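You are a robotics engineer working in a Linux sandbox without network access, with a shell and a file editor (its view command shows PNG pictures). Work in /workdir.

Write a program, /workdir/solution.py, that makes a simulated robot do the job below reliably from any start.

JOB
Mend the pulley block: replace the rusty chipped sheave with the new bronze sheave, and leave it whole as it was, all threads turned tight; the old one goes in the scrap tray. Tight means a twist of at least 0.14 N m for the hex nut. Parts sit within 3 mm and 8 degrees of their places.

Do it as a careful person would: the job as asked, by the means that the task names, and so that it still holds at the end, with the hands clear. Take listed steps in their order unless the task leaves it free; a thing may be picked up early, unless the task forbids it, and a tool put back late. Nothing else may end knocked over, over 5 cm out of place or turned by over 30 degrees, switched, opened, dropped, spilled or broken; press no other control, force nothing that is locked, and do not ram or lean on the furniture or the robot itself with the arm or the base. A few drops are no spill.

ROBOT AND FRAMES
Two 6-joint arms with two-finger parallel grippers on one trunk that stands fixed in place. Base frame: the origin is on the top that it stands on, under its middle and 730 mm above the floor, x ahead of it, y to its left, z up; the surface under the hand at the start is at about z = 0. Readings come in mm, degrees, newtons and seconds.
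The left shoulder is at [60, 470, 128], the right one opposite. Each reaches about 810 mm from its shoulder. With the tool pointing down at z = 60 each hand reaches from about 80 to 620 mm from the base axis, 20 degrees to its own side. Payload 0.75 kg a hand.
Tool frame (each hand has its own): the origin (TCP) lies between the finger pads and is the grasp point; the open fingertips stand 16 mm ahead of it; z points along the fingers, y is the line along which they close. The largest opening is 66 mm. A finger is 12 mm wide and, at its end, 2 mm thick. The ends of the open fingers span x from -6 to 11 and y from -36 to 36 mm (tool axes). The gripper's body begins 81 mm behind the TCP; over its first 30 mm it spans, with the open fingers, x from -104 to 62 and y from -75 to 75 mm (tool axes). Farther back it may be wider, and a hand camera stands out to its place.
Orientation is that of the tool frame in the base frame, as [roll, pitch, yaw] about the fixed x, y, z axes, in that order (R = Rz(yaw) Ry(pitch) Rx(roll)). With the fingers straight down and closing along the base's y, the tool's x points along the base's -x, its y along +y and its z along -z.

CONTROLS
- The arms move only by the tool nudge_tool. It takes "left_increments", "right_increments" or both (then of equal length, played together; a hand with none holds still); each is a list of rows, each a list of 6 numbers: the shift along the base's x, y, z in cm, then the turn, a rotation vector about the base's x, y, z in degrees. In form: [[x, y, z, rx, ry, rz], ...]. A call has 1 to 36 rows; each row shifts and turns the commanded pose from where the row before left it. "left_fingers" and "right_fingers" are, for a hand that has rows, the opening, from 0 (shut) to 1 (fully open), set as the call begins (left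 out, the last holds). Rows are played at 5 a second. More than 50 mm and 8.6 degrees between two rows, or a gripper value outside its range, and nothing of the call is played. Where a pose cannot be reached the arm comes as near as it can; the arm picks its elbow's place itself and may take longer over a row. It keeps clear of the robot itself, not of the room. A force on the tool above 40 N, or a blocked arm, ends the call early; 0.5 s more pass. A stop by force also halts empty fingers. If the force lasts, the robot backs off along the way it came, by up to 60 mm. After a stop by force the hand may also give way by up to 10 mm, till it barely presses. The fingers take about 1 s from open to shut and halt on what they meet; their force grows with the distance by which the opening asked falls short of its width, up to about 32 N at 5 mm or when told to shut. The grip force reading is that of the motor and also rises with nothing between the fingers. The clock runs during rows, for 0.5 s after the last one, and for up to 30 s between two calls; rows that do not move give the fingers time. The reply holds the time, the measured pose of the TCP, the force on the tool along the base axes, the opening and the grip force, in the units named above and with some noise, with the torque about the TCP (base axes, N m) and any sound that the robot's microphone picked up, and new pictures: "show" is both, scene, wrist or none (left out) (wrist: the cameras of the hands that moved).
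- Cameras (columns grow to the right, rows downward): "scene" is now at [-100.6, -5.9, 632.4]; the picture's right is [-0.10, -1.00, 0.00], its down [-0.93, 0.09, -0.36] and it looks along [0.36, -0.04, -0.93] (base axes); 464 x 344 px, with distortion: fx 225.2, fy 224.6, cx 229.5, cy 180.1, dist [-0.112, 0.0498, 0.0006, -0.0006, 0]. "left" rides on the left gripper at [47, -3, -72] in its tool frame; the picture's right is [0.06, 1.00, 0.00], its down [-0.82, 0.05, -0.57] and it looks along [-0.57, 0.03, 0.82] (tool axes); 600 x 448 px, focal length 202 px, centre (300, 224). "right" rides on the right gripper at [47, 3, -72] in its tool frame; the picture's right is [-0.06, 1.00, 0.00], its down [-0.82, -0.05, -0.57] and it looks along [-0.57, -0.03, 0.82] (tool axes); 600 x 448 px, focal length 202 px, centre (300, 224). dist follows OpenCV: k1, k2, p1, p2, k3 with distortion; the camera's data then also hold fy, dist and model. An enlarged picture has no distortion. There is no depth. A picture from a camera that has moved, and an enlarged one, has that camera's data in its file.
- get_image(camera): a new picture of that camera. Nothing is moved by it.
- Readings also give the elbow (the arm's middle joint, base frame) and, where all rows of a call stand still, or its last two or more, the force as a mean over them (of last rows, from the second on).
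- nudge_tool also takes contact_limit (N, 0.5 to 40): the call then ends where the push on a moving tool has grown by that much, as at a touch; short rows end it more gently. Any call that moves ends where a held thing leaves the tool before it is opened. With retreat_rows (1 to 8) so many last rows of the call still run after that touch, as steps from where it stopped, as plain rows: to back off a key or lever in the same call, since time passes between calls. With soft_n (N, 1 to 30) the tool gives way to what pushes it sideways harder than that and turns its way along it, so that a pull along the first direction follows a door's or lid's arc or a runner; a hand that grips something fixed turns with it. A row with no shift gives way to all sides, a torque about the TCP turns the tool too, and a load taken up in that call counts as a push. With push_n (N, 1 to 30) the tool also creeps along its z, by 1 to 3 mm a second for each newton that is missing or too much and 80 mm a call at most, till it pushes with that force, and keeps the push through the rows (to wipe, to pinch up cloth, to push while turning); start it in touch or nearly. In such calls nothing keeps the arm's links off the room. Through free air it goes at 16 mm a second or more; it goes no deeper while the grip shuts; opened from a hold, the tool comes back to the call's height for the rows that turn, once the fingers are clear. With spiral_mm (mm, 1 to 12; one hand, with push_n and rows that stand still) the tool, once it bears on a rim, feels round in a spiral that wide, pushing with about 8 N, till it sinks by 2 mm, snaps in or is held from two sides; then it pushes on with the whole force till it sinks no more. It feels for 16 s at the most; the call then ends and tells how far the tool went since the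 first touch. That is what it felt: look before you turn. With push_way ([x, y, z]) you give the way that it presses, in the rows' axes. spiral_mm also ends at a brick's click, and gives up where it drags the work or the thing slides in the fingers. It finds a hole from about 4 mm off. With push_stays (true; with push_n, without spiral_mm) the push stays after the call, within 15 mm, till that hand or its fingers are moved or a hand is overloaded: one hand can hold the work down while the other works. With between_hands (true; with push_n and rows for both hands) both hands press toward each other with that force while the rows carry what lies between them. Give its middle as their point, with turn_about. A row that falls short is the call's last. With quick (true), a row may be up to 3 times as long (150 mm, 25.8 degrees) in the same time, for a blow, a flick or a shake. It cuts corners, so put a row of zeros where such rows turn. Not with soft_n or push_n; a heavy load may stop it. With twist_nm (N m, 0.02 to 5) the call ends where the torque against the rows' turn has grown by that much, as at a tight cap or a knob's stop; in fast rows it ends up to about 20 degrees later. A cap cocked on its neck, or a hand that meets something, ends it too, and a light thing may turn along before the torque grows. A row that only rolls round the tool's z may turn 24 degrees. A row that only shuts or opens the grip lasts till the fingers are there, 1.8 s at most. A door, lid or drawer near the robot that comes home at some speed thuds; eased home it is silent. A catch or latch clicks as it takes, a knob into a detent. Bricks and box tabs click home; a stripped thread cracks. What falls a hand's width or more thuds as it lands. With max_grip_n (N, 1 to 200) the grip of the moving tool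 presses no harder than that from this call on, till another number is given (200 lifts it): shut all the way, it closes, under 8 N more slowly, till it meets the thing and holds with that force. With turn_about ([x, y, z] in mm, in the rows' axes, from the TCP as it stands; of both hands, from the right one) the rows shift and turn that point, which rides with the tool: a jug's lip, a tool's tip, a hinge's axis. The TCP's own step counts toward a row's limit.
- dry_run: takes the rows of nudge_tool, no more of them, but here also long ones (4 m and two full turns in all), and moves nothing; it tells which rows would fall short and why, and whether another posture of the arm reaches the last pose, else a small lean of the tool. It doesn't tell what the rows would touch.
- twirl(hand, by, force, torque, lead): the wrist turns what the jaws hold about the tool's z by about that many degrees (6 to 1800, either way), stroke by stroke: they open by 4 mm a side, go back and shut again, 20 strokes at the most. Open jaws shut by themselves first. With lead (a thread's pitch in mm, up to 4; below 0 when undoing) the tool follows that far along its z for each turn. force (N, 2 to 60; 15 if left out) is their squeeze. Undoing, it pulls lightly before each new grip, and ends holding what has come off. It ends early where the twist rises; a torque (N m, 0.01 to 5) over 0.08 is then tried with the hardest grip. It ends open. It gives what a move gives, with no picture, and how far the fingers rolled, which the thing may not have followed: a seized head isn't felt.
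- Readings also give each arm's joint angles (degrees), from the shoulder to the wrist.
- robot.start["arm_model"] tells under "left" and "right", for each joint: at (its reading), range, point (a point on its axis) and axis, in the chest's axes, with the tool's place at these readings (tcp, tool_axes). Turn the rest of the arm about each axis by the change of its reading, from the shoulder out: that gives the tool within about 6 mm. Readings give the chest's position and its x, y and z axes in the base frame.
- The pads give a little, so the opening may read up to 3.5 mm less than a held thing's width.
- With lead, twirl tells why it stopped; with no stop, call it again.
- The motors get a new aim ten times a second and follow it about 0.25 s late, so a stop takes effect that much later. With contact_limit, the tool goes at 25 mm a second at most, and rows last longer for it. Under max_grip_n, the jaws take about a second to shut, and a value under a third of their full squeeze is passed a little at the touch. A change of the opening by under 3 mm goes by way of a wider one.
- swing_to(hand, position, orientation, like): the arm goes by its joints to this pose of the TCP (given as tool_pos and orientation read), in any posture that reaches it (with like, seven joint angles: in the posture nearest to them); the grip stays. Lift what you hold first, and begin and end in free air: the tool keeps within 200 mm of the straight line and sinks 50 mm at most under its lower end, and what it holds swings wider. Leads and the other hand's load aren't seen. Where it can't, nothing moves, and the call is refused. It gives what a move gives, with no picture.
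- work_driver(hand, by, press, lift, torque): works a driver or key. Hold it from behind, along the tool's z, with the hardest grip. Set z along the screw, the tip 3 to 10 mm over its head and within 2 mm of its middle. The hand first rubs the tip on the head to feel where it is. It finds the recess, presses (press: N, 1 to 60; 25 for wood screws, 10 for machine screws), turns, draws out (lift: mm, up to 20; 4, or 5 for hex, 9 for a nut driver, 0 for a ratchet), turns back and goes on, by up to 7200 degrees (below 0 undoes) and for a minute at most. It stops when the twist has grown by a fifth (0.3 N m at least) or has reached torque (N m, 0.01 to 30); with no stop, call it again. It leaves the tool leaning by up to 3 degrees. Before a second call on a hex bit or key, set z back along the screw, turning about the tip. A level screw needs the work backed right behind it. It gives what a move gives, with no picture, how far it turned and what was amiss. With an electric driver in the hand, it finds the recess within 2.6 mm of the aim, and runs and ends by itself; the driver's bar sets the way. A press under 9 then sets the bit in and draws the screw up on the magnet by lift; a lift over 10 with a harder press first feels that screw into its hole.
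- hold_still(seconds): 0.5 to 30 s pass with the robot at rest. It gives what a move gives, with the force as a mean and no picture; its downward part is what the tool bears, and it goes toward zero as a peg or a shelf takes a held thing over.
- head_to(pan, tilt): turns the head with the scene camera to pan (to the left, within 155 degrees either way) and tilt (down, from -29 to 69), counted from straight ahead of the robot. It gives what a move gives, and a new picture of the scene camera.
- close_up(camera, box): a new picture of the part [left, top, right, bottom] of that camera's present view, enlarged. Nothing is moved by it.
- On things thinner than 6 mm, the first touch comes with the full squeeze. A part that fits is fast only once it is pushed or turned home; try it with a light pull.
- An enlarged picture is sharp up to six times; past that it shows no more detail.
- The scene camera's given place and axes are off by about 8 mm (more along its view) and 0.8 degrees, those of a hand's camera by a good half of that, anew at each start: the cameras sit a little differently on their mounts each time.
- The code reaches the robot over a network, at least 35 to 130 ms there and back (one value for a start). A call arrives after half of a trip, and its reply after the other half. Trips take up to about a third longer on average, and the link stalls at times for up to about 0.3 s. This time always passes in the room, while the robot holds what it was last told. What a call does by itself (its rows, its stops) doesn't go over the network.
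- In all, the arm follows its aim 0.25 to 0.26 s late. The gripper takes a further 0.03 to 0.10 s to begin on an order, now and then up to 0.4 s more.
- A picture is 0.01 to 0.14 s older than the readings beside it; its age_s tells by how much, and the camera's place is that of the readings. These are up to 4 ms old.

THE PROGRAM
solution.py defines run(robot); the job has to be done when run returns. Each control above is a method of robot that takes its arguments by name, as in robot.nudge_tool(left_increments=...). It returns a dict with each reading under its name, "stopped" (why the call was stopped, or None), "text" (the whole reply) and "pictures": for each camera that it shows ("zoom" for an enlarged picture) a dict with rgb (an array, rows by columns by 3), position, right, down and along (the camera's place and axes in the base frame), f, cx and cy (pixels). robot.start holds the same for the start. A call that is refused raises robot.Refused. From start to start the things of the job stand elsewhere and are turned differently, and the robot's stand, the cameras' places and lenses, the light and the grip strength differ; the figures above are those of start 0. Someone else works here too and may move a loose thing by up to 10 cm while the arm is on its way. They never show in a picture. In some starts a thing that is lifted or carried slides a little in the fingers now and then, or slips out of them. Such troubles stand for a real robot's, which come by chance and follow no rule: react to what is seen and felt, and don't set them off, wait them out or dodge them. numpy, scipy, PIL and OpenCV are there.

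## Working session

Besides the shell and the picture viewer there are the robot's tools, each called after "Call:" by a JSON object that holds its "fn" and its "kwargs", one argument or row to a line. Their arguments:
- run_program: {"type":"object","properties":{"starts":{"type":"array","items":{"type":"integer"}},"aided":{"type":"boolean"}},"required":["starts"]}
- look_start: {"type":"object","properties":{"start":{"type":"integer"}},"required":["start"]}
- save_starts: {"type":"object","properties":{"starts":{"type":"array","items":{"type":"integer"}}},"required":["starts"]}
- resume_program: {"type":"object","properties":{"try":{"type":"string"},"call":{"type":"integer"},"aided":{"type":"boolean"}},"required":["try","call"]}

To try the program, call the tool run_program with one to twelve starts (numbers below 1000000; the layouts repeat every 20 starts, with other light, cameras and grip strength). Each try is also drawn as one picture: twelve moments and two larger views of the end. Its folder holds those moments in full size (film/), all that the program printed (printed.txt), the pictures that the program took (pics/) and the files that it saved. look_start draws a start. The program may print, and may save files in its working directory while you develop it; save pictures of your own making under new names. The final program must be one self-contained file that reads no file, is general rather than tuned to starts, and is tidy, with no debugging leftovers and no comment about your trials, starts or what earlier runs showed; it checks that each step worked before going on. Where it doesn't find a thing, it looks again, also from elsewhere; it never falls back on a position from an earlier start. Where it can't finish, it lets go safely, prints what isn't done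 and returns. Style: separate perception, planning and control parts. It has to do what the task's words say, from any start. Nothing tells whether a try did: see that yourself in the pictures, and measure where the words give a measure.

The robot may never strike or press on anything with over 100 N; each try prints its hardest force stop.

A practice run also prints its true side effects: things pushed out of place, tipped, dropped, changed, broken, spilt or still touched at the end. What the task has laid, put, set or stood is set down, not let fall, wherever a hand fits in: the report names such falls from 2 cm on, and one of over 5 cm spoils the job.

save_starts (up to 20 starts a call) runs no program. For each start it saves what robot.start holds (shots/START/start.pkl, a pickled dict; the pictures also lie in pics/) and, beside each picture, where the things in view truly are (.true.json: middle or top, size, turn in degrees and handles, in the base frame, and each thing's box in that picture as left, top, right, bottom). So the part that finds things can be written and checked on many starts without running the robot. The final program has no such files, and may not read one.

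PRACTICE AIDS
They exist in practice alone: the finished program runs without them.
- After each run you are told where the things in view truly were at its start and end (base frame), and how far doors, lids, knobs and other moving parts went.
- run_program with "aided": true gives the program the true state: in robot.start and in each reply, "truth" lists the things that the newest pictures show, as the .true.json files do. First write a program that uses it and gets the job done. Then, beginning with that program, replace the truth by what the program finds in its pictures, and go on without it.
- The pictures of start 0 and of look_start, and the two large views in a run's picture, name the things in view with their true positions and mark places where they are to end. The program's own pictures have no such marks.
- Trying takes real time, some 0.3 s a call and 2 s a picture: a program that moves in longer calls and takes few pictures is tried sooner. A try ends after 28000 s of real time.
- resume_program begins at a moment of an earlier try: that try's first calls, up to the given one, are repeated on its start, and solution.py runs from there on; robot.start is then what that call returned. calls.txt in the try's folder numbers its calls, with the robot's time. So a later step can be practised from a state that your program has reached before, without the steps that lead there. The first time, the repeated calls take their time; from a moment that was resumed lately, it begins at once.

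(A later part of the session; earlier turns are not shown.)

Call:
{"fn": "run_program", "kwargs": {
  "starts": [77,78,79,80,81,82,83,84,85,86,87,88]
}}

```text
start 77: the program ran to its end; ended at 795 s after 516 calls; force stops 0; side effects: none; picture: runs/032_start77/film.png
truly, at the start (base frame, mm): hook block middle [147.0, -119.0, 26.0], turned -98.0 degrees; new bronze sheave middle [218.0, 246.0, 10.0], turned 88.0 degrees; upper cheek middle [152.0, -73.0, 35.0], turned -98.0 degrees; scrap top [304.0, -258.0, 4.0], turned -94.0 degrees; scrap tray middle [304.0, -258.0, 13.0], turned -94.0 degrees; hank of rope middle [720.0, 430.0, 44.0], turned -78.0 degrees
truly, at the end (base frame, mm): hook block middle [146.0, -120.0, 26.0], turned -102.0 degrees; new bronze sheave middle [153.0, -74.0, 17.0], turned 45.0 degrees; upper cheek middle [154.0, -74.0, 34.0], turned -102.0 degrees; hex nut middle [144.0, -119.0, 44.0], turned 178.0 degrees; rusty chipped sheave middle [305.0, -258.0, 14.0], turned -139.0 degrees; scrap top [304.0, -258.0, 4.0], turned -94.0 degrees; scrap tray middle [304.0, -258.0, 13.0], turned -94.0 degrees; spanner middle [415.0, 25.0, 4.0], turned -16.0 degrees
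While trying to put on the upper cheek: the part has slipped out of the right hand.
The pulley block is mended.

start 78: the program ran to its end; ended at 759 s after 482 calls; force stops 0; side effects: none; picture: runs/032_start78/film.png
truly, at the start (base frame, mm): hook block middle [372.0, -15.0, 26.0], turned -81.0 degrees; new bronze sheave middle [91.0, 70.0, 10.0], turned -7.0 degrees; upper cheek middle [363.0, 31.0, 35.0], turned -81.0 degrees; hex nut middle [356.0, 77.0, 44.0], turned -81.0 degrees; hex nut middle [370.0, -14.0, 44.0], turned -81.0 degrees; rusty chipped sheave middle [363.0, 31.0, 17.0], turned -81.0 degrees; scrap top [185.0, -58.0, 4.0], turned -70.0 degrees; spanner middle [238.0, 229.0, 4.0], turned -13.0 degrees; scrap tray middle [185.0, -58.0, 13.0], turned -70.0 degrees; pulley block leaflet middle [613.0, 56.0, 133.0], turned -109.0 degrees
truly, at the end (base frame, mm): hook block middle [370.0, -16.0, 26.0], turned -84.0 degrees; new bronze sheave middle [364.0, 30.0, 17.0], turned -96.0 degrees; upper cheek middle [363.0, 30.0, 34.0], turned -84.0 degrees; hex nut middle [359.0, 76.0, 44.0], turned 161.0 degrees; hex nut middle [368.0, -16.0, 44.0], turned -164.0 degrees; rusty chipped sheave middle [190.0, -61.0, 14.0], turned -116.0 degrees; scrap top [185.0, -58.0, 4.0], turned -70.0 degrees; spanner middle [238.0, 229.0, 4.0], turned -13.0 degrees; scrap tray middle [185.0, -58.0, 13.0], turned -70.0 degrees
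The pulley block is mended.

start 79: the program ran to its end; ended at 717 s after 466 calls; force stops 0; side effects: none; picture: runs/032_start79/film.png
truly, at the start (base frame, mm): hook block middle [308.0, -54.0, 26.0], turned -51.0 degrees; new bronze sheave middle [95.0, 61.0, 10.0], turned -60.0 degrees; upper cheek middle [277.0, -18.0, 35.0], turned -51.0 degrees; hex nut middle [248.0, 18.0, 44.0], turned -51.0 degrees; hex nut middle [306.0, -54.0, 44.0], turned -51.0 degrees; rusty chipped sheave middle [277.0, -18.0, 17.0], turned -51.0 degrees; scrap top [281.0, -298.0, 4.0], turned -106.0 degrees; spanner middle [301.0, 91.0, 4.0], turned -1.0 degrees; pulley block leaflet middle [579.0, -14.0, 133.0], turned -79.0 degrees; scrap tray middle [281.0, -298.0, 13.0], turned -106.0 degrees
truly, at the end (base frame, mm): hook block middle [305.0, -52.0, 26.0], turned -57.0 degrees; upper cheek middle [278.0, -13.0, 34.0], turned -57.0 degrees; hex nut middle [253.0, 24.0, 44.0], turned -137.0 degrees; hex nut middle [303.0, -53.0, 44.0], turned 102.0 degrees; rusty chipped sheave middle [282.0, -296.0, 14.0], turned -61.0 degrees; scrap top [281.0, -298.0, 4.0], turned -106.0 degrees; scrap tray middle [281.0, -298.0, 13.0], turned -106.0 degrees; spanner middle [301.0, 91.0, 4.0], turned -1.0 degrees; hank of rope middle [670.0, 380.0, 44.0], turned -78.0 degrees
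The pulley block is mended.

start 80: the program ran to its end; ended at 794 s after 544 calls; force stops 0; side effects: none; picture: runs/032_start80/film.png
truly, at the start (base frame, mm): hook block middle [125.0, 39.0, 26.0], turned -77.0 degrees; new bronze sheave middle [305.0, -16.0, 10.0], turned -66.0 degrees; upper cheek middle [112.0, 84.0, 35.0], turned -77.0 degrees; scrap top [190.0, -181.0, 4.0], turned -59.0 degrees; spanner middle [336.0, 217.0, 4.0], turned -6.0 degrees; pulley block leaflet middle [553.0, 92.0, 133.0], turned -89.0 degrees; scrap tray middle [190.0, -181.0, 13.0], turned -59.0 degrees
truly, at the end (base frame, mm): hook block middle [125.0, 44.0, 26.0], turned -81.0 degrees; new bronze sheave middle [116.0, 89.0, 17.0], turned -91.0 degrees; upper cheek middle [115.0, 89.0, 34.0], turned -81.0 degrees; rusty chipped sheave middle [193.0, -182.0, 14.0], turned -104.0 degrees; scrap top [190.0, -181.0, 4.0], turned -59.0 degrees; spanner middle [336.0, 217.0, 4.0], turned -6.0 degrees; scrap tray middle [190.0, -181.0, 13.0], turned -59.0 degrees; hank of rope middle [620.0, 480.0, 44.0], turned -78.0 degrees; pulley block leaflet middle [553.0, 92.0, 133.0], turned -89.0 degrees
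The pulley block is mended.

start 81: the program ran to its end; ended at 827 s after 527 calls; force stops 0; side effects: none; picture: runs/032_start81/film.png
truly, at the start (base frame, mm): hook block middle [324.0, -54.0, 26.0], turned -117.0 degrees; new bronze sheave middle [199.0, 251.0, 10.0], turned 140.0 degrees; upper cheek middle [344.0, -12.0, 35.0], turned -117.0 degrees; hex nut middle [365.0, 29.0, 44.0], turned -117.0 degrees; hex nut middle [323.0, -53.0, 44.0], turned -117.0 degrees; rusty chipped sheave middle [344.0, -12.0, 17.0], turned -117.0 degrees; scrap top [115.0, -251.0, 4.0], turned -52.0 degrees; spanner middle [301.0, 147.0, 4.0], turned 0.0 degrees; scrap tray middle [115.0, -251.0, 13.0], turned -52.0 degrees; pulley block leaflet middle [610.0, -56.0, 133.0], turned -98.0 degrees
truly, at the end (base frame, mm): hook block middle [322.0, -54.0, 26.0], turned -121.0 degrees; new bronze sheave middle [344.0, -13.0, 17.0], turned 80.0 degrees; upper cheek middle [345.0, -12.0, 35.0], turned -121.0 degrees; hex nut middle [367.0, 27.0, 44.0], turned 162.0 degrees; hex nut middle [320.0, -52.0, 44.0], turned 159.0 degrees; rusty chipped sheave middle [112.0, -252.0, 14.0], turned -98.0 degrees; scrap top [115.0, -251.0, 4.0], turned -52.0 degrees; scrap tray middle [115.0, -251.0, 13.0], turned -52.0 degrees; spanner middle [301.0, 147.0, 4.0], turned 0.0 degrees; hank of rope middle [670.0, 380.0, 44.0], turned -78.0 degrees
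The pulley block is mended.

start 82: the program ran to its end; ended at 798 s after 536 calls; force stops 0; side effects: none; picture: runs/032_start82/film.png
truly, at the start (base frame, mm): hook block middle [328.0, -68.0, 26.0], turned -128.0 degrees; new bronze sheave middle [105.0, 302.0, 10.0], turned -116.0 degrees; upper cheek middle [355.0, -30.0, 35.0], turned -128.0 degrees; hex nut middle [383.0, 7.0, 44.0], turned -128.0 degrees; hex nut middle [326.0, -66.0, 44.0], turned -128.0 degrees; rusty chipped sheave middle [355.0, -30.0, 17.0], turned -128.0 degrees; scrap top [211.0, -271.0, 4.0], turned -104.0 degrees; spanner middle [261.0, 132.0, 4.0], turned 35.0 degrees; scrap tray middle [211.0, -271.0, 13.0], turned -104.0 degrees; pulley block leaflet middle [611.0, -107.0, 133.0], turned -108.0 degrees
truly, at the end (base frame, mm): hook block middle [326.0, -69.0, 26.0], turned -126.0 degrees; upper cheek middle [351.0, -30.0, 34.0], turned -126.0 degrees; hex nut middle [378.0, 7.0, 44.0], turned 127.0 degrees; hex nut middle [324.0, -68.0, 44.0], turned 154.0 degrees; rusty chipped sheave middle [214.0, -272.0, 14.0], turned -149.0 degrees; scrap top [211.0, -271.0, 4.0], turned -104.0 degrees; scrap tray middle [211.0, -271.0, 13.0], turned -104.0 degrees; spanner middle [261.0, 132.0, 4.0], turned 35.0 degrees; hank of rope middle [670.0, 380.0, 44.0], turned -78.0 degrees; pulley block leaflet middle [611.0, -107.0, 133.0], turned -108.0 degrees
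The pulley block is mended.

start 83: the program ran to its end; ended at 460 s after 298 calls; force stops 13, the hardest at 48 N; side effects: none; picture: runs/032_start83/film.png
truly, at the start (base frame, mm): hook block middle [218.0, -82.0, 26.0], turned -92.0 degrees; new bronze sheave middle [270.0, 229.0, 10.0], turned -125.0 degrees; upper cheek middle [218.0, -35.0, 35.0], turned -92.0 degrees; rusty chipped sheave middle [218.0, -35.0, 17.0], turned -92.0 degrees; scrap top [355.0, -228.0, 4.0], turned -82.0 degrees; scrap tray middle [355.0, -228.0, 13.0], turned -82.0 degrees; spanner middle [340.0, 72.0, 4.0], turned 5.0 degrees; pulley block leaflet middle [576.0, -108.0, 133.0], turned -81.0 degrees
truly, at the end (base frame, mm): hook block middle [214.0, -164.0, 26.0], turned -113.0 degrees; new bronze sheave middle [270.0, 229.0, 10.0], turned -125.0 degrees; upper cheek middle [231.0, -120.0, 35.0], turned -114.0 degrees; hex nut middle [212.0, -162.0, 44.0], turned -113.0 degrees; rusty chipped sheave middle [231.0, -120.0, 17.0], turned -113.0 degrees; scrap top [355.0, -228.0, 4.0], turned -82.0 degrees; scrap tray middle [355.0, -228.0, 13.0], turned -82.0 degrees; spanner middle [340.0, 72.0, 4.0], turned 5.0 degrees; hank of rope middle [670.0, 380.0, 44.0], turned -78.0 degrees; pulley block leaflet middle [576.0, -108.0, 133.0], turned -81.0 degrees
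While trying to take off the second nut: the right hand does not get to its place.
While trying to take off the second nut: the right arm was stopped on its way.
While trying to take off the second nut: the right hand does not get to its place.
While trying to take off the second nut: the right hand does not get to its place.
While trying to take off the second nut: the right hand does not get to its place.
While trying to take off the second nut: the right hand does not get to its place.
While trying to take off the second nut: the right hand does not get to its place.
While trying to take off the second nut: the right hand does not get to its place.
Not done: take off the second nut; take off the upper cheek; put the rusty sheave in the scrap tray; put on the bronze sheave; put on the upper cheek; screw the first nut tight; screw the second nut tight; look over the finished work.

start 84: the program ran to its end; ended at 771 s after 496 calls; force stops 0; side effects: none; picture: runs/032_start84/film.png
truly, at the start (base frame, mm): hook block middle [223.0, -68.0, 26.0], turned -54.0 degrees; new bronze sheave middle [196.0, 257.0, 10.0], turned -131.0 degrees; upper cheek middle [195.0, -31.0, 35.0], turned -54.0 degrees; hex nut middle [222.0, -68.0, 44.0], turned -54.0 degrees; scrap top [194.0, -282.0, 4.0], turned -74.0 degrees; pulley block leaflet middle [489.0, 10.0, 133.0], turned -92.0 degrees; spanner middle [262.0, 127.0, 4.0], turned 7.0 degrees; scrap tray middle [194.0, -282.0, 13.0], turned -74.0 degrees
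truly, at the end (base frame, mm): hook block middle [223.0, -69.0, 26.0], turned -55.0 degrees; new bronze sheave middle [194.0, -32.0, 17.0], turned -122.0 degrees; upper cheek middle [195.0, -32.0, 34.0], turned -55.0 degrees; rusty chipped sheave middle [196.0, -290.0, 14.0], turned -120.0 degrees; scrap top [194.0, -282.0, 4.0], turned -74.0 degrees; scrap tray middle [194.0, -282.0, 13.0], turned -74.0 degrees; spanner middle [262.0, 127.0, 4.0], turned 7.0 degrees; hank of rope middle [670.0, 380.0, 44.0], turned -78.0 degrees; pulley block leaflet middle [489.0, 10.0, 133.0], turned -92.0 degrees
The pulley block is mended.

start 85: the program ran to its end; ended at 821 s after 541 calls; force stops 0; side effects: none; picture: runs/032_start85/film.png
truly, at the start (base frame, mm): hook block middle [173.0, 77.0, 26.0], turned -87.0 degrees; new bronze sheave middle [320.0, 94.0, 10.0], turned 106.0 degrees; upper cheek middle [169.0, 123.0, 35.0], turned -87.0 degrees; rusty chipped sheave middle [169.0, 123.0, 17.0], turned -87.0 degrees; scrap top [339.0, -123.0, 4.0], turned -124.0 degrees; scrap tray middle [339.0, -123.0, 13.0], turned -124.0 degrees; spanner middle [315.0, 274.0, 4.0], turned -4.0 degrees; pulley block leaflet middle [671.0, 131.0, 133.0], turned -98.0 degrees
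truly, at the end (base frame, mm): hook block middle [171.0, 79.0, 26.0], turned -87.0 degrees; new bronze sheave middle [167.0, 125.0, 17.0], turned 76.0 degrees; upper cheek middle [167.0, 124.0, 34.0], turned -87.0 degrees; rusty chipped sheave middle [341.0, -125.0, 14.0], turned -82.0 degrees; scrap top [339.0, -123.0, 4.0], turned -124.0 degrees; spanner middle [315.0, 274.0, 4.0], turned -4.0 degrees; scrap tray middle [339.0, -123.0, 13.0], turned -124.0 degrees
The pulley block is mended.

start 86: the program ran to its end; ended at 805 s after 525 calls; force stops 0; side effects: none; picture: runs/032_start86/film.png
truly, at the start (base frame, mm): hook block middle [253.0, 7.0, 26.0], turned -148.0 degrees; new bronze sheave middle [186.0, 282.0, 10.0], turned -28.0 degrees; upper cheek middle [292.0, 33.0, 35.0], turned -148.0 degrees; hex nut middle [331.0, 58.0, 44.0], turned -148.0 degrees; hex nut middle [253.0, 9.0, 44.0], turned -148.0 degrees; rusty chipped sheave middle [292.0, 33.0, 17.0], turned -148.0 degrees; scrap top [289.0, -268.0, 4.0], turned -105.0 degrees; spanner middle [257.0, 145.0, 4.0], turned 10.0 degrees; scrap tray middle [289.0, -268.0, 13.0], turned -105.0 degrees; pulley block leaflet middle [608.0, -13.0, 133.0], turned -99.0 degrees
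truly, at the end (base frame, mm): hook block middle [249.0, 9.0, 26.0], turned -151.0 degrees; new bronze sheave middle [289.0, 33.0, 17.0], turned 35.0 degrees; upper cheek middle [290.0, 33.0, 35.0], turned -151.0 degrees; hex nut middle [329.0, 56.0, 44.0], turned 133.0 degrees; hex nut middle [249.0, 11.0, 44.0], turned 9.0 degrees; rusty chipped sheave middle [288.0, -275.0, 14.0], turned -150.0 degrees; scrap top [289.0, -268.0, 4.0], turned -105.0 degrees; scrap tray middle [289.0, -268.0, 13.0], turned -105.0 degrees; spanner middle [257.0, 145.0, 4.0], turned 10.0 degrees; hank of rope middle [720.0, 430.0, 44.0], turned -78.0 degrees
While trying to put on the upper cheek: the part has slipped out of the left hand.
The pulley block is mended.

start 87: the program ran to its end; ended at 795 s after 513 calls; force stops 0; side effects: none; picture: runs/032_start87/film.png
truly, at the start (base frame, mm): hook block middle [383.0, 5.0, 26.0], turned -57.0 degrees; new bronze sheave middle [244.0, 368.0, 10.0], turned 128.0 degrees; upper cheek middle [356.0, 43.0, 35.0], turned -57.0 degrees; hex nut middle [331.0, 82.0, 44.0], turned -57.0 degrees; hex nut middle [381.0, 5.0, 44.0], turned -57.0 degrees; rusty chipped sheave middle [356.0, 43.0, 17.0], turned -57.0 degrees; scrap top [239.0, -224.0, 4.0], turned -98.0 degrees; spanner middle [303.0, 234.0, 4.0], turned 38.0 degrees; scrap tray middle [239.0, -224.0, 13.0], turned -98.0 degrees; pulley block leaflet middle [650.0, 102.0, 133.0], turned -86.0 degrees
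truly, at the end (base frame, mm): hook block middle [381.0, 5.0, 26.0], turned -59.0 degrees; new bronze sheave middle [355.0, 44.0, 17.0], turned 100.0 degrees; upper cheek middle [355.0, 44.0, 34.0], turned -59.0 degrees; hex nut middle [331.0, 84.0, 44.0], turned -144.0 degrees; hex nut middle [379.0, 5.0, 44.0], turned -137.0 degrees; rusty chipped sheave middle [240.0, -227.0, 14.0], turned -113.0 degrees; scrap top [239.0, -224.0, 4.0], turned -98.0 degrees; spanner middle [303.0, 234.0, 4.0], turned 38.0 degrees; scrap tray middle [239.0, -224.0, 13.0], turned -98.0 degrees
The pulley block is mended.

start 88: the program ran to its end; ended at 868 s after 572 calls; force stops 0; side effects: none; picture: runs/032_start88/film.png
truly, at the start (base frame, mm): hook block middle [406.0, -119.0, 26.0], turned -99.0 degrees; new bronze sheave middle [301.0, 128.0, 10.0], turned -165.0 degrees; upper cheek middle [411.0, -72.0, 35.0], turned -99.0 degrees; hex nut middle [418.0, -27.0, 44.0], turned -99.0 degrees; hex nut middle [404.0, -118.0, 44.0], turned -99.0 degrees; rusty chipped sheave middle [411.0, -72.0, 17.0], turned -99.0 degrees; scrap top [184.0, -128.0, 4.0], turned -84.0 degrees; spanner middle [221.0, 39.0, 4.0], turned -5.0 degrees; scrap tray middle [184.0, -128.0, 13.0], turned -84.0 degrees; pulley block leaflet middle [631.0, -243.0, 133.0], turned -76.0 degrees
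truly, at the end (base frame, mm): hook block middle [404.0, -119.0, 26.0], turned -98.0 degrees; new bronze sheave middle [408.0, -72.0, 17.0], turned -177.0 degrees; upper cheek middle [408.0, -73.0, 35.0], turned -97.0 degrees; hex nut middle [402.0, -118.0, 44.0], turned -173.0 degrees; rusty chipped sheave middle [186.0, -126.0, 14.0], turned -39.0 degrees; scrap top [184.0, -128.0, 4.0], turned -84.0 degrees; scrap tray middle [184.0, -128.0, 13.0], turned -84.0 degrees; pulley block leaflet middle [631.0, -243.0, 133.0], turned -76.0 degrees; spanner middle [221.0, 39.0, 4.0], turned -5.0 degrees
While trying to screw the first nut tight: the fingers did not shut on the first nut.
The pulley block is mended.
```

View /workdir/runs/032_start83/film.png

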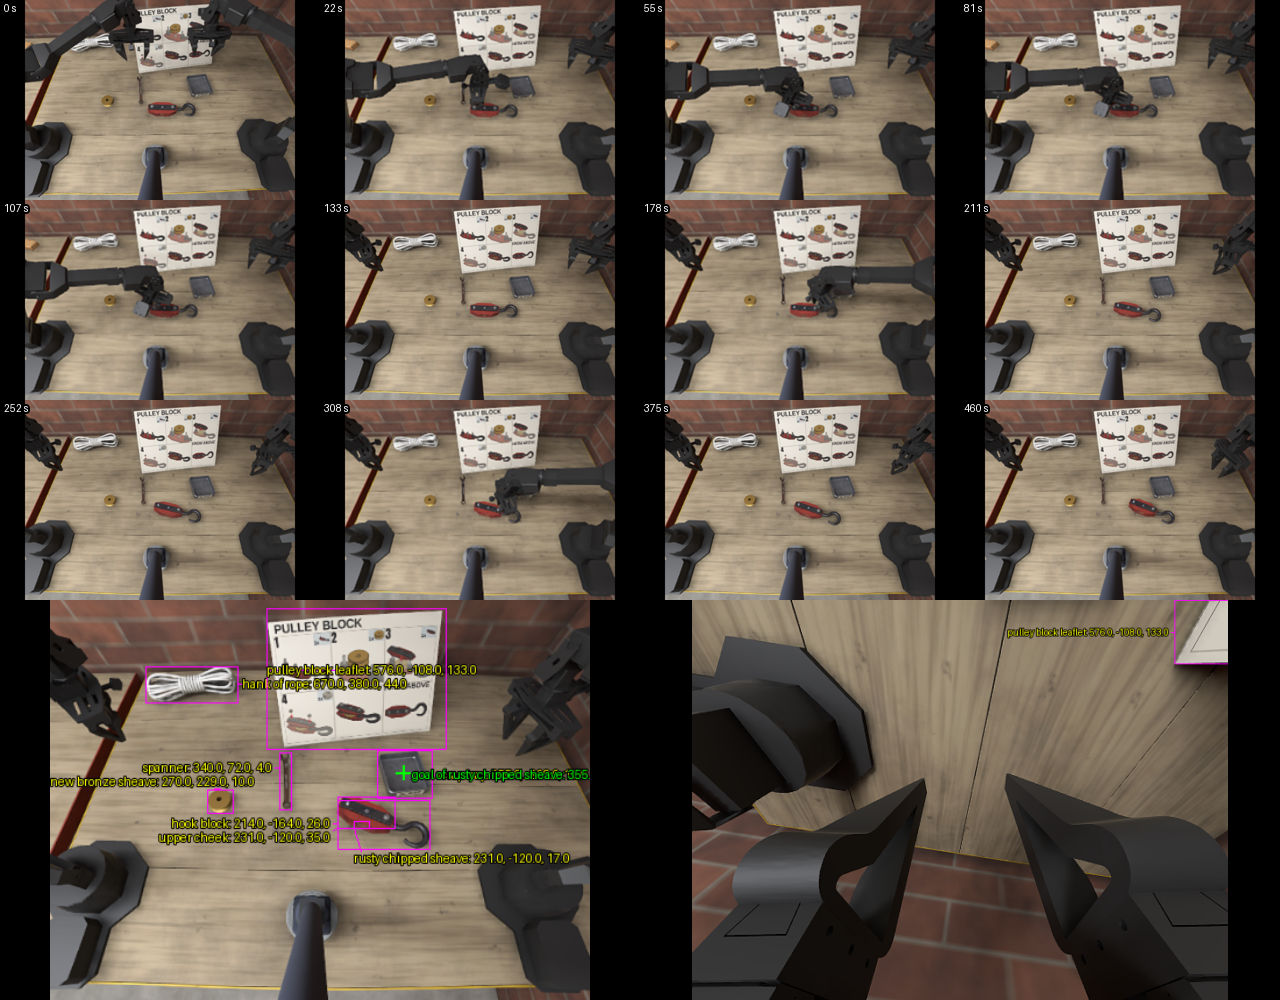

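```bash
cd /workdir; ls runs/032_start83; sed -n 1,150p runs/032_start83/calls.txt | cut -c1-260
```

```text
calls.txt
film
film.png
pics
printed.txt
solution.py
1 1.3 s swing_to
2 2.1 s swing_to
3 5.2 s nudge_tool
4 7.7 s nudge_tool
5 8.8 s head_to
6 9.1 s close_up
7 14.9 s nudge_tool
8 15.0 s close_up
9 15.2 s close_up
10 17.9 s nudge_tool
11 18.0 s close_up
12 21.5 s nudge_tool
13 21.6 s close_up
14 23.6 s nudge_tool
15 23.7 s close_up
16 26.1 s nudge_tool
17 26.2 s close_up
18 28.1 s nudge_tool
19 29.8 s nudge_tool
20 29.9 s close_up
21 32.3 s nudge_tool
22 32.5 s close_up
23 32.8 s close_up
24 35.3 s nudge_tool
25 37.1 s nudge_tool
26 37.3 s close_up
27 39.2 s nudge_tool
28 41.1 s nudge_tool
29 42.9 s nudge_tool
30 44.2 s nudge_tool
31 45.8 s nudge_tool
32 48.9 s nudge_tool
33 49.9 s nudge_tool
34 53.1 s nudge_tool
35 53.3 s close_up
36 53.6 s close_up
37 54.7 s nudge_tool
38 57.9 s nudge_tool
39 59.0 s nudge_tool
40 62.2 s nudge_tool
41 63.3 s nudge_tool
42 66.7 s nudge_tool
43 67.8 s nudge_tool
44 71.0 s nudge_tool
45 72.0 s nudge_tool
46 75.5 s nudge_tool
47 77.1 s nudge_tool
48 80.4 s nudge_tool
49 80.5 s close_up
50 80.8 s close_up
51 81.9 s nudge_tool
52 85.3 s nudge_tool
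53 86.4 s nudge_tool
54 89.6 s nudge_tool
55 90.7 s nudge_tool
56 94.1 s nudge_tool
57 95.2 s nudge_tool
58 98.4 s nudge_tool
59 99.6 s nudge_tool
60 103.1 s nudge_tool
61 104.1 s nudge_tool
62 107.4 s nudge_tool
63 107.5 s close_up
64 107.8 s close_up
65 109.0 s nudge_tool
66 112.2 s nudge_tool
67 114.8 s nudge_tool
68 116.9 s nudge_tool
69 117.0 s close_up
70 119.2 s nudge_tool
71 119.3 s close_up
72 121.5 s nudge_tool
73 124.2 s nudge_tool
74 125.0 s nudge_tool
75 126.2 s nudge_tool
76 128.7 s nudge_tool
77 131.8 s nudge_tool
78 132.9 s head_to
79 133.1 s close_up
80 138.0 s nudge_tool
81 138.1 s close_up
82 138.4 s close_up
83 141.4 s nudge_tool
84 141.6 s close_up
85 144.8 s nudge_tool
86 145.0 s close_up
87 146.8 s nudge_tool
88 146.9 s close_up
89 148.8 s nudge_tool
90 149.0 s close_up
91 151.3 s nudge_tool
92 152.9 s nudge_tool
93 153.1 s close_up
94 155.8 s nudge_tool
95 155.9 s close_up
96 156.2 s close_up
97 158.7 s nudge_tool
98 160.8 s nudge_tool
99 160.9 s close_up
100 162.9 s nudge_tool
101 164.7 s nudge_tool
102 166.7 s nudge_tool
103 168.5 s nudge_tool
104 170.4 s nudge_tool
105 172.2 s nudge_tool
106 174.0 s nudge_tool
107 175.9 s nudge_tool
108 177.7 s nudge_tool
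109 179.6 s nudge_tool
110 181.4 s nudge_tool
111 183.3 s nudge_tool
112 184.2 s nudge_tool
113 185.2 s nudge_tool
114 186.9 s nudge_tool
115 188.5 s nudge_tool
116 191.7 s nudge_tool
117 192.8 s head_to
118 193.0 s close_up
119 196.5 s nudge_tool
120 196.6 s close_up
121 198.8 s nudge_tool
122 198.9 s close_up
123 199.2 s close_up
124 200.8 s nudge_tool
125 201.6 s swing_to
126 202.5 s nudge_tool
127 203.5 s nudge_tool
128 205.2 s nudge_tool
129 206.8 s nudge_tool
130 209.8 s nudge_tool
131 211.0 s head_to
132 211.2 s close_up
133 214.6 s nudge_tool
134 214.7 s close_up
135 216.8 s nudge_tool
136 217.0 s close_up
137 217.3 s close_up
138 219.0 s nudge_tool
139 219.2 s close_up
140 221.2 s nudge_tool
141 223.0 s nudge_tool
142 224.9 s nudge_tool
143 226.7 s nudge_tool
144 228.6 s nudge_tool
145 230.4 s nudge_tool
146 232.3 s nudge_tool
147 233.6 s nudge_tool
148 234.5 s swing_to
149 236.4 s nudge_tool
150 238.2 s nudge_tool
```

```bash
cd /workdir && cat src/30_arm.py
```

```text
# ======================================================================================
# Control: one arm with soft, sticky joints and readings that are a little off
# ======================================================================================

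FULL_OPENING = 66.0
STILL = [0.0] * 6


class Link:
    """The robot, and its newest readings."""

    def __init__(self, robot):
        self.robot = robot
        self.start = self.readings = robot.start

    def call(self, control, **arguments):
        try:
            reply = getattr(self.robot, control)(**arguments)
        except self.robot.Refused as refusal:
            raise Trouble(f"{control} was refused: {refusal}") from refusal
        if "clock" in reply:
            self.readings = reply
        return reply


class Arm:
    """Moves one tool to true poses. The errors of its readings are kept up to date by its HandCamera."""

    SAG = np.array([0, 0.003, 0.0012, 0, 0, 0]) * DEG  # per mm of the tool's lever about the joint
    GIVE = np.array([0, 0.00022, 0.00025, 0, 0, 0]) * DEG  # the same, per newton of load
    BAND = np.array([0.12, 0.35, 0.25, 0.17, 0.28, 0.15]) * DEG
    SCATTER = np.array([0.09, 0.15, 0.18, 0.13, 0.15, 0.15]) * DEG
    RUN_UP = np.array([0.4, 0.5, 0.6, 0.6, 0.6, 0.6]) * DEG

    def __init__(self, link, side):
        self.link, self.side = link, side
        self.chain = Chain(link.readings, side)
        self.errors = np.zeros(9)  # of the six joints' readings, and of the shoulder's place
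        self.load = 0.0  # weight in the hand, N
        self.extra_sag = np.zeros(6)
        self.command = None  # the joint command in force, where it is known

    def reading(self, name):
        return np.array(self.link.readings[f"{self.side}_{name}"], float)

    @property
    def opening(self):
        return float(self.reading("gripper_width"))

    @property
    def angles(self):
        """Joint readings, refined by the finer reading of the tool's pose."""
        coarse = self.chain.angles_of(self.reading("joint angles"))
        rotation = Rotation.from_euler("xyz", self.reading("orientation"), degrees=True).as_matrix()
        frame, jacobian = self.chain.forward(coarse)
        weights = np.r_[[1 / 0.1] * 3, [1 / (0.05 * DEG)] * 3]
        system = np.vstack([jacobian * weights[:, None], np.eye(6) / (0.04 * DEG)])
        misses = np.r_[difference(pose(self.reading("tool_pos"), rotation), frame) * weights, np.zeros(6)]
        return coarse + np.linalg.lstsq(system, misses, rcond=None)[0]

    def tool_at(self, angles, errors):
        return pose(errors[6:]) @ self.chain.forward(angles + errors[:6])[0]

    @property
    def tool(self):
        """Best knowledge of the tool's true pose."""
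        return self.tool_at(self.angles, self.errors)

    def shift_frame(self, shift):
        """Shifts the arm's idea of where it stands toward the scene camera's, within reason. Returns that move."""
        before = self.errors[6:8].copy()
        self.errors[6:8] = np.clip(before + shift, -35, 35)
        return level(self.errors[6:8] - before)

    def angles_for(self, target):
        """Joint readings that put the tool truly at target, or None where it is out of reach."""
        angles = self.chain.solve(pose(-self.errors[6:]) @ target, self.seed(target))
        if angles is None:
            return None
        angles -= self.errors[:6]
        angles[5] = wrap(angles[5])
        return angles if self.chain.allows(angles) else None

    def spare_reach(self, target):
        return self.chain.spare_reach(pose(-self.errors[6:]) @ target)

    def seed(self, target):
        """An elbow-up posture that faces target with the tool's x heading as target's does."""
        reach = target[:3, 3] - self.chain.shoulder
        rest = self.chain.tool[:3, 3] - self.chain.shoulder
        swing = wrap(np.arctan2(reach[1], reach[0]) - np.arctan2(rest[1], rest[0]))
        angles = np.array([self.chain.rest[0] + swing * self.chain.axes[0, 2], 20 * DEG, 80 * DEG, 0, 80 * DEG, 0])
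        frame, jacobian = self.chain.forward(angles)
        angles[5] = wrap(heading(target) - heading(frame)) * np.sign(jacobian[5, 5])
        return angles

    def nudge(self, rows, **options):
        if "opening" in options:
            options[f"{self.side}_fingers"] = float(np.clip(options.pop("opening") / FULL_OPENING, 0, 1))
        return self.link.call("nudge_tool", **{f"{self.side}_increments": [list(map(float, row)) for row in rows]},
                              **options)

    def path_to(self, target, via, step):
        """Joint readings along the way through the points via to target, a row apart."""
        start = self.tool
        corners = np.array([start[:3, 3], *via, target[:3, 3]])
        lengths = np.cumsum(np.r_[0, np.linalg.norm(np.diff(corners, axis=0), axis=1)])
        lean = shortest_turn(start[:3, 2], target[:3, 2])
        least = heading((exp_rot(lean) @ start[:3, :3]).T @ target[:3, :3])
        for roll in least, least - np.copysign(2 * np.pi, least):  # the long way round, if the wrist needs it
            count = int(np.ceil(max(lengths[-1] / step, np.hypot(np.linalg.norm(lean), roll) / (7 * DEG), 1e-3)))
            path = [self.angles]
            for share in np.arange(1, count + 1) / count:
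                position = [np.interp(share * lengths[-1], lengths, values) for values in corners.T]
                rotation = exp_rot(share * lean) @ start[:3, :3] @ exp_rot(share * roll * UP)
                angles = self.chain.solve(pose(position - self.errors[6:], rotation), path[-1] + self.errors[:6])
                if angles is not None:
                    path.append(angles - self.errors[:6])
            if angles is not None and self.chain.allows(path[-1]):
        raise Trouble(f"the {self.side} arm cannot reach {np.round(target[:3, 3])}")

    def rows_through(self, commands):
        frames = [self.chain.forward(command)[0] for command in commands]
        rows = []
        for before, after in zip(frames, frames[1:]):
            row = difference(after, before) / np.r_[[10.0] * 3, [DEG] * 3]
            parts = int(max(np.linalg.norm(row[:3]) / 4.9, np.linalg.norm(row[3:]) / 8.5)) + 1
            rows += [row / parts] * parts
        return rows

    def sag(self, angles):
        """How far beyond each joint its command must lie to just bear the weight."""
        levers = self.chain.forward(angles)[1][2]
        return levers * (self.SAG + self.load * self.GIVE) + self.extra_sag

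    def band(self, angles):
        """How far each joint stops short of its command by friction."""
        return self.BAND + (0.53 * self.SAG + 0.4 * self.load * self.GIVE) * np.abs(self.chain.forward(angles)[1][2])

    def synchronise(self):
        """Gives the arm a known command where it stands."""
        angles = self.angles
        self.command = angles + self.sag(angles)
        frame = self.chain.forward(self.command)[0]
        self.link.call("swing_to", hand=self.side, position=frame[:3, 3].tolist(),
                       orientation=Rotation.from_matrix(frame[:3, :3]).as_euler("xyz", degrees=True).tolist(),
                       like=self.reading("joint angles").tolist())

    def send(self, rows, command, **options):
        """Plays rows that end at this joint command. Tells whether all of them were played."""
        for first in range(0, len(rows), 36):
            reply = self.nudge(rows[first:first + 36], **options)
            played = not reply["stopped"] and "out of reach" not in reply["text"]
            if not played:
                self.synchronise()
                break
        else:
            self.command = command
        if self.load and self.opening < 16:
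            raise Trouble(f"the part has slipped out of the {self.side} hand")
        return played

    def play(self, aims, **options):
        """Sends the joints' aims (sag not included), a row apart. Tells whether all of them were played."""
        commands = [aim + self.sag(aim) for aim in aims]
        return self.send(self.rows_through([self.command] + commands), commands[-1], **options)

    def learn_sag(self, goal, gain):
        """Takes a share of what the joints missed in free air into their sag."""
        miss = np.clip(self.angles - goal, -0.8 * DEG, 0.8 * DEG)
        self.extra_sag = np.clip(self.extra_sag - gain * miss, -2.5 * DEG, 2.5 * DEG)

    def move(self, target, step=35.0, via=(), free=True, **options):
        """Goes to target, leading each joint by its friction. Tells whether it got there unstopped."""
        path = self.path_to(target, via, step)
        ahead = np.array([path[min(row + 2, len(path) - 1)] - path[max(row - 1, 0)] for row in range(len(path))])
        senses = np.sign(ahead) * (np.ptp(path, axis=0) > 0.08 * DEG)
        aims = [angles + sense * self.band(angles) for angles, sense in zip(path, senses)]
        done = self.play(aims + [aims[-1], path[-1]], **options)
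        if done and free:
            self.learn_sag(path[-1], 0.4)
        return done

    def give(self, force):
        """By how much (mm) the tool must be sent beyond what it touches to press on it with about this force."""
        return force * (distance(self.tool[:3, 3], self.chain.shoulder) / 430) ** 2

    def sink(self, depth, press=False):
        """Lowers the tool a little by the shoulder alone, so that the other joints stay where they stick."""
        angles = self.angles
        shoulder = np.eye(6)[1] / -self.chain.forward(angles)[1][2, 1]
        lead = np.sign(shoulder * depth) * self.band(angles)
        aims = [angles + lead + shoulder * way for way in np.linspace(0, depth, int(abs(depth) / 1.5) + 2)]
        return self.play(aims + [aims[-1], aims[-1] - lead * (not press)])

    def above(self, target, height):
        """The pose from which sinking by height ends at target."""
        way = self.chain.forward(self.angles)[1][:, 1]
        return displaced(target, way * height / way[2])

    def relax(self):
        """Ends any pressing."""
        return self.play([self.angles])

    def fingertip_miss(self, target):
        return difference(target @ pose(UP * FINGERTIP), self.tool @ pose(UP * FINGERTIP))

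    def trim(self, target, tolerance):
        """One fine step toward target, by those few joints that promise the best result.

        A stuck joint cannot creep, so each of them backs off a little and slides up to its place.
        """
        angles = self.angles
        frame, jacobian = self.chain.forward(angles)
        jacobian[:3] += np.cross(jacobian[3:].T, frame[:3, 2] * FINGERTIP).T
        miss, jacobian = self.fingertip_miss(target) / tolerance, jacobian / tolerance[:, None]
        best = np.inf, None
        for choice in range(1 if np.hypot(*miss[3:5]) < 1 else 63, 64):
            used = (choice >> np.arange(6)) & 1 == 1
            change = np.zeros(6)
            change[used] = np.linalg.lstsq(jacobian[:, used], miss, rcond=None)[0]
            cost = ((miss - jacobian @ change) ** 2).sum() + 0.4 * ((jacobian * self.SCATTER)[:, used] ** 2).sum()
            best = min(best, (cost, change), key=lambda pair: pair[0])
        change = best[1]
        sense = np.where(np.abs(change) > self.RUN_UP, np.sign(change), change != 0)
        goal, lead = angles + change, sense * self.band(angles)
        run_up = np.where(np.abs(change) > self.RUN_UP, angles + lead, goal - sense * 1.6 * self.RUN_UP - lead)
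        if self.play([run_up, run_up, goal + lead - sense * self.RUN_UP, goal + lead, goal + lead, goal]):
            self.learn_sag(goal, 0.55)

    def settle(self, target, across, along, lean=1.5 * DEG):
        """Trims until the fingertips are this near to where they are at target; less near, the longer it takes."""
        tolerance = np.array([across, across, along, lean, lean, lean])
        for trims in range(12):
            miss = self.fingertip_miss(target) / tolerance
            if max(np.hypot(*miss[:2]), abs(miss[2]), np.hypot(*miss[3:5]), abs(miss[5])) < max(1.0, 0.5 + trims / 5):
                return
            self.trim(target, tolerance)
        raise Trouble(f"the {self.side} hand does not get to its place")

    def roll(self, turn, rise=0.0, step=23.5 * DEG, **options):
        """Turns the last joint alone, after raising the command by rise. Tells whether it went unstopped."""
        count = max(1, int(np.ceil(abs(turn) / step)))
        frame, jacobian = self.chain.forward(self.command)
        rows = [np.r_[UP * rise / 10, 0, 0, 0]] * bool(rise)
        rows += [np.r_[0, 0, 0, jacobian[3:, 5] * turn / count / DEG]] * count
        command = self.chain.solve(raised(frame, rise), self.command)
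        if command is None:
            raise Trouble(f"the {self.side} arm is at the end of its reach")
        return self.send(rows, command + turn * np.eye(6)[5], **options)

    def set_fingers(self, opening, **options):
        self.nudge([STILL], opening=opening, **options)
        return self.opening
```

```bash
cd /workdir && ls runs/032_start83/pics | grep png | tr '\n' ' '; cat runs/032_start83/printed.txt | head -3; cd runs/032_start83/pics; python3 /workdir/mont.py 4 380 $PWD/081_*.png $PWD/082_*.png $PWD/084_*.png $PWD/086_*.png $PWD/088_*.png $PWD/090_*.png $PWD/093_*.png $PWD/095_*.png $PWD/096_*.png $PWD/099_*.png $PWD/122_*.png $PWD/139_*.png; cat 099_*.json; cat /workdir/mont.py
```

```text
000_left.png 000_right.png 000_scene.png 006_scene.png 007_zoom.png 010_zoom.png 011_zoom.png 013_zoom.png 016_zoom.png 018_zoom.png 020_zoom.png 024_zoom.png 026_zoom.png 027_zoom.png 031_zoom.png 042_zoom.png 043_zoom.png 060_zoom.png 061_zoom.png 079_zoom.png 080_zoom.png 086_zoom.png 088_zoom.png 097_scene.png 098_zoom.png 100_zoom.png 101_zoom.png 104_zoom.png 106_zoom.png 108_zoom.png 110_zoom.png 114_zoom.png 116_zoom.png 117_zoom.png 121_zoom.png 142_scene.png 143_zoom.png 145_zoom.png 147_zoom.png 148_zoom.png 157_scene.png 158_zoom.png 160_zoom.png 162_zoom.png 163_zoom.png 165_zoom.png 188_scene.png 189_zoom.png 191_zoom.png 193_zoom.png 194_zoom.png 196_zoom.png 217_scene.png 218_zoom.png 220_zoom.png 222_zoom.png 223_zoom.png 225_zoom.png 247_scene.png 248_zoom.png 250_zoom.png 252_zoom.png 253_zoom.png 255_zoom.png 277_scene.png 278_zoom.png 280_zoom.png 282_zoom.png 283_zoom.png 285_zoom.png 306_scene.png 307_zoom.png 309_zoom.png 311_zoom.png 312_zoom.png 314_zoom.png While trying to take off the second nut: the right hand does not get to its place.
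While trying to take off the second nut: the right arm was stopped on its way.
While trying to take off the second nut: the right hand does not get to its place.
import sys,cv2,numpy as np,os
def mont(files,out,cols=3,w=600,h=448,label=True):
    ims=[]
    for f in files:
        im=cv2.imread(f) if isinstance(f,str) else f
        im=cv2.resize(im,(w,h),interpolation=cv2.INTER_AREA if im.shape[1]>w else cv2.INTER_CUBIC)
        if label and isinstance(f,str): cv2.putText(im,os.path.basename(f)[:-4],(3,14),0,0.5,(0,255,0),1)
        ims.append(im)
    while len(ims)%cols: ims.append(np.zeros_like(ims[0]))
    cv2.imwrite(out,np.vstack([np.hstack(ims[i:i+cols]) for i in range(0,len(ims),cols)]))
if __name__=='__main__':
    cols=int(sys.argv[1]); w=int(sys.argv[2])
    mont(sys.argv[3:],'/workdir/v/m.png',cols,w,w*448//600)[ WARN:0@0.014] global loadsave.cpp:275 findDecoder imread_('/workdir/runs/032_start83/pics/081_*.png'): can't open/read file: check file path/integrity
Traceback (most recent call last):
  File "/workdir/mont.py", line 13, in <module>
    mont(sys.argv[3:],'/workdir/v/m.png',cols,w,w*448//600)
    ~~~~^^^^^^^^^^^^^^^^^^^^^^^^^^^^^^^^^^^^^^^^^^^^^^^^^^^
  File "/workdir/mont.py", line 6, in mont
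    im=cv2.resize(im,(w,h),interpolation=cv2.INTER_AREA if im.shape[1]>w else cv2.INTER_CUBIC)
                                                           ^^^^^^^^
AttributeError: 'NoneType' object has no attribute 'shape'
cat: '099_*.json': No such file or directory
```

```bash
cd /workdir/runs/032_start83/pics; python3 /workdir/mont.py 4 380 $(for n in 100 101 104 106 108 110 114 116 117 121 147 165; do echo $PWD/${n}_zoom.png; done); cat 121_zoom.json
```

```text
{"position": [212.7, -46.3, 125.5], "right": [0.9319, 0.3626, -0.0032], "down": [0.3041, -0.7768, 0.5515], "along": [0.1975, -0.5148, -0.8342], "f": 302.4, "cx": 151.1, "cy": 335.2, "age_s": 0.017}
```

View /workdir/v/m.png

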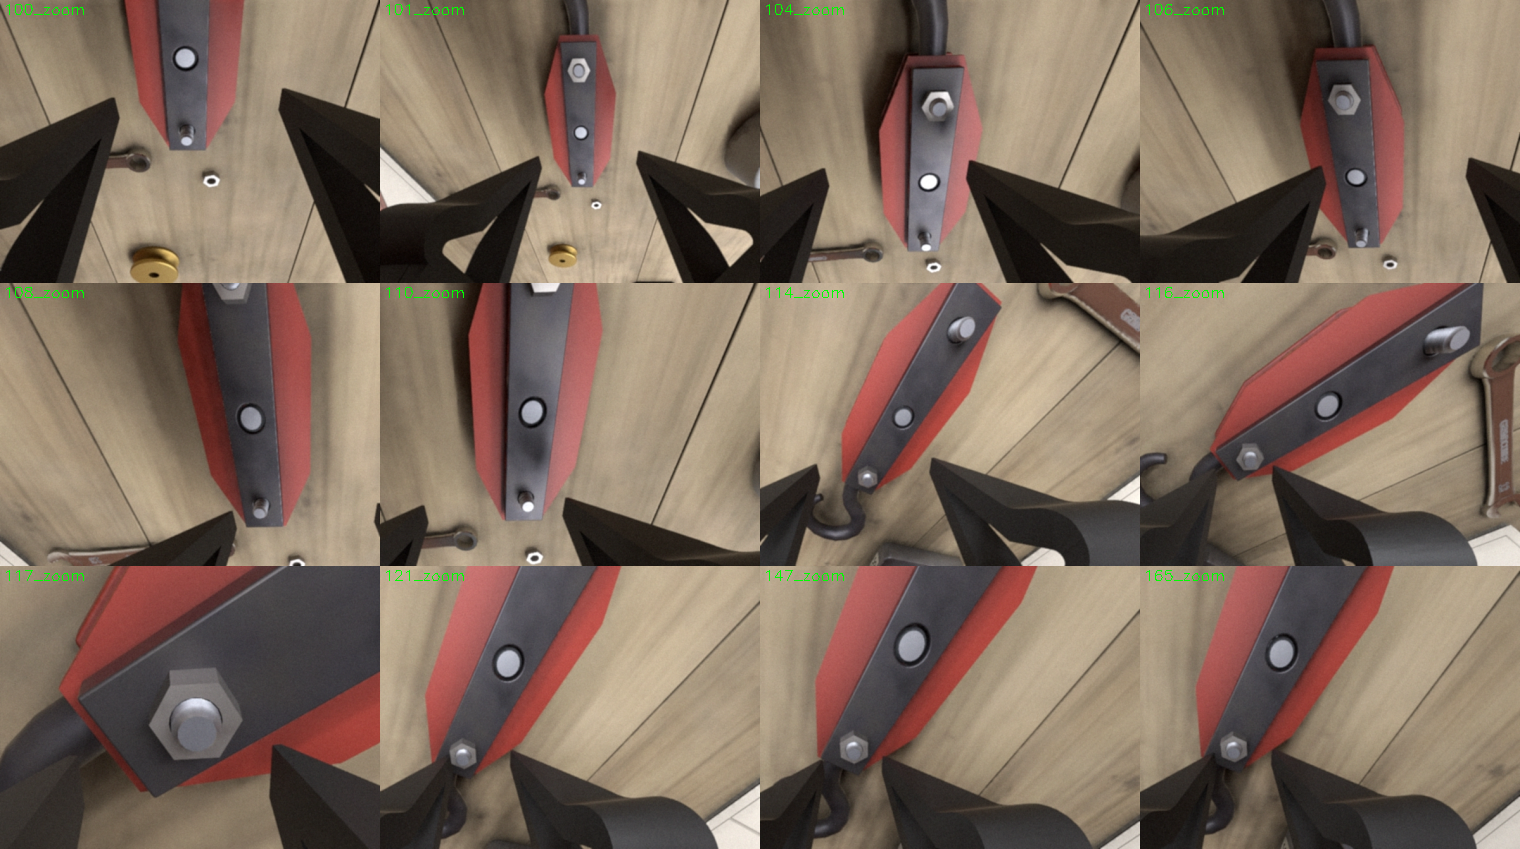

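```bash
cd /workdir; cat dev/lib.py; cat dev/log.py; sed -n '/def finger_corners/,$p' src/22_shapes.py; grep -n "mount" dev/dbg.py; grep -h "calibrated" runs/026*/out.txt | head -30
```

```text
import sys,glob,pickle; sys.path.insert(0,'/workdir/dev'); sys.path.insert(0,'/workdir')
exec(''.join(open(f).read() for f in sorted(glob.glob('/workdir/src/*.py'))))
from mont import mont
from rl import load,pic
def draw(view,fit,txt=''):
    im=view.rgb[:,:,::-1].astype(np.uint8).copy()
    px=fit.outline.in_view(view,fit.relative)[0]; sh=view.shows(px)
    for q,m,s in zip(px,fit.met,sh):
        if abs(q).max()<5000: cv2.circle(im,(int(q[0]*16),int(q[1]*16)),18,(0,255,0) if m else (255,0,255) if s else (255,128,0),-1,cv2.LINE_AA,4)
    cv2.putText(im,f"{fit.matches} {fit.share:.2f} {txt}",(3,30),0,0.7,(0,255,255),2); return im
def view_of(f):
    v=View(f['pic']); v.hidden=f['hidden']; return v
np.set_printoptions(precision=2,suppress=True,linewidth=200)

class Logged:
    """development only: writes every call and reply to log.jsonl"""
    def __init__(self, robot):
        import json
        self._r=robot; self.start=robot.start; self.Refused=robot.Refused; self._n=0; self._p=0
        self._f=open('log.jsonl','w'); self._w('start',{},robot.start)
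    def _w(self,name,kw,r):
        import json
        d={k:v for k,v in r.items() if k!='pictures'}
        pics=list((r.get('pictures') or {}).keys())
        if pics and name!='start': self._p+=1
        self._f.write(json.dumps(dict(n=self._n,call=name,kw=kw,pic=self._p if pics else None,pics=pics,r=d),default=lambda o:o.tolist())+'\n'); self._f.flush()
    def note(self,**kw):
        import json
        self._f.write(json.dumps(dict(n=self._n,call='note',kw=kw,pic=None,pics=[],r={}),default=lambda o:o.tolist())+'\n'); self._f.flush()
    def __getattr__(self,name):
        fn=getattr(self._r,name)
        def call(**kw):
            self._n+=1
            r=fn(**kw); self._w(name,kw,r); return r
        return call
def finger_corners(opening, side, outer=26.0, inner=40.0):
    """A finger's silhouette in the tool's frame: down its outer edge, across its tip, up its inner edge."""
    y = opening / 2 - 0.13
    back, near, far = np.array([(8.3, y + 2.0, FINGERTIP), (8.3, y, FINGERTIP), (-1.5, y, FINGERTIP)])
    corners = [back + outer * np.array([0.204, 0.433, -1]), back, near, far, far + inner * np.array([-0.36, 0.101, -1])]
    return np.array(corners) * (1, side, 1)


def fingers_outline(opening):
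    outline = Outline()
    for side in (1, -1):
        corners = finger_corners(opening, side)
        for first in (0, 2, 3):
            outline.line(*corners[first:first + 2][::side], DARK, step=0.7 if first == 2 else 1.2, slack=0.0)
    return outline
   [17] calibrated right on pulley block [-0.05 -0.2  -0.22  2.25  0.94 -0.04] [6.51 1.62 0.33]
   [209] calibrated left on pulley block [-0.12 -0.21 -0.15  3.38  0.73  1.76] [10.36 10.32 -0.17]
   [17] calibrated right on pulley block [ 0.01  0.16 -0.12 -0.52  0.88  1.85] [-3.59 -9.29  0.41]
   [222] calibrated left on bronze sheave [ 0.06 -0.03 -0.   -3.13  0.44  0.76] [ -8.49 -20.13  -0.43]
   [17] calibrated right on pulley block [-0.02 -0.01  0.02  0.91 -2.15  5.81] [-12.73  -4.13  -0.19]
   [96] calibrated left on pulley block [ 0.03 -0.09  0.16 -1.16  0.09  0.27] [-7.47 -3.62  0.69]
   [17] calibrated left on pulley block [ 0.06  0.44 -0.44 -1.94  1.   -2.17] [-0.29 -6.03  0.69]
   [202] calibrated right on rusty sheave [ 0.03 -0.34  0.01 -0.56 -1.23  0.43] [-4.04 -2.27 -1.93]
   [17] calibrated right on pulley block [ 0.02  0.09  0.23 -1.68  0.53 -4.41] [23.81  5.18 -0.54]
   [211] calibrated left on pulley block [-0.04  0.13 -0.42  1.29  0.27 -0.19] [27.61  5.08  0.3 ]
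   [17] calibrated right on pulley block [ 0.09  0.48 -0.51 -1.96  1.53  3.13] [-0.35 -1.3   0.2 ]
   [101] calibrated left on pulley block [-0.06  0.21 -0.51  1.67 -0.62  2.43] [ 0.2  -1.92 -0.59]
   [17] calibrated right on pulley block [-0.05 -0.29 -0.04  2.01 -0.58  0.84] [ 7.72 -0.95 -0.82]
   [94] calibrated left on pulley block [ 0.03  0.07  0.18 -1.22  1.62 -1.67] [ 8.65 -0.38  0.32]
   [17] calibrated left on pulley block [ 0.02  0.14  0.23 -1.44 -0.63  2.38] [10.97  8.75  0.1 ]
   [235] calibrated right on rusty sheave [ 0.04  0.33 -0.46 -0.76 -2.82  4.17] [ 6.59 12.51 -1.17]
   [17] calibrated left on pulley block [-0.08  0.05  0.12  2.98 -0.51 -3.58] [0.51 5.5  0.45]
   [99] calibrated right on pulley block [-0.14 -0.07 -0.37  4.42 -0.19 -6.68] [  1.96 -11.48   0.13]
   [17] calibrated left on pulley block [-0.02  0.34 -0.48  0.47  1.31  1.67] [5.54 6.45 0.22]
   [104] calibrated right on pulley block [ 0.05  0.27 -0.42 -1.77  1.87  2.82] [ 2.28  8.85 -0.54]
   [17] calibrated right on pulley block [ 0.03  0.01 -0.29 -1.57  0.47 -1.92] [-10.88 -12.14  -0.49]
   [212] calibrated left on pulley block [-0.05 -0.55  0.3   1.49 -0.01  0.43] [ -2.4  -14.     0.21]
   [17] calibrated right on pulley block [ 0.01 -0.29  0.34  0.05  1.53  2.28] [ 8.1   9.76 -0.14]
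   [93] calibrated left on pulley block [ 0.07  0.55  0.1  -2.56  0.97 -2.84] [-1.21  4.7   0.83]
```

Call:
{"fn": "save_starts", "kwargs": {
  "starts": [83]
}}

```text
shots/83: start.pkl, pics/000_scene.true.json, pics/000_right.true.json, pics/000_left.true.json
```

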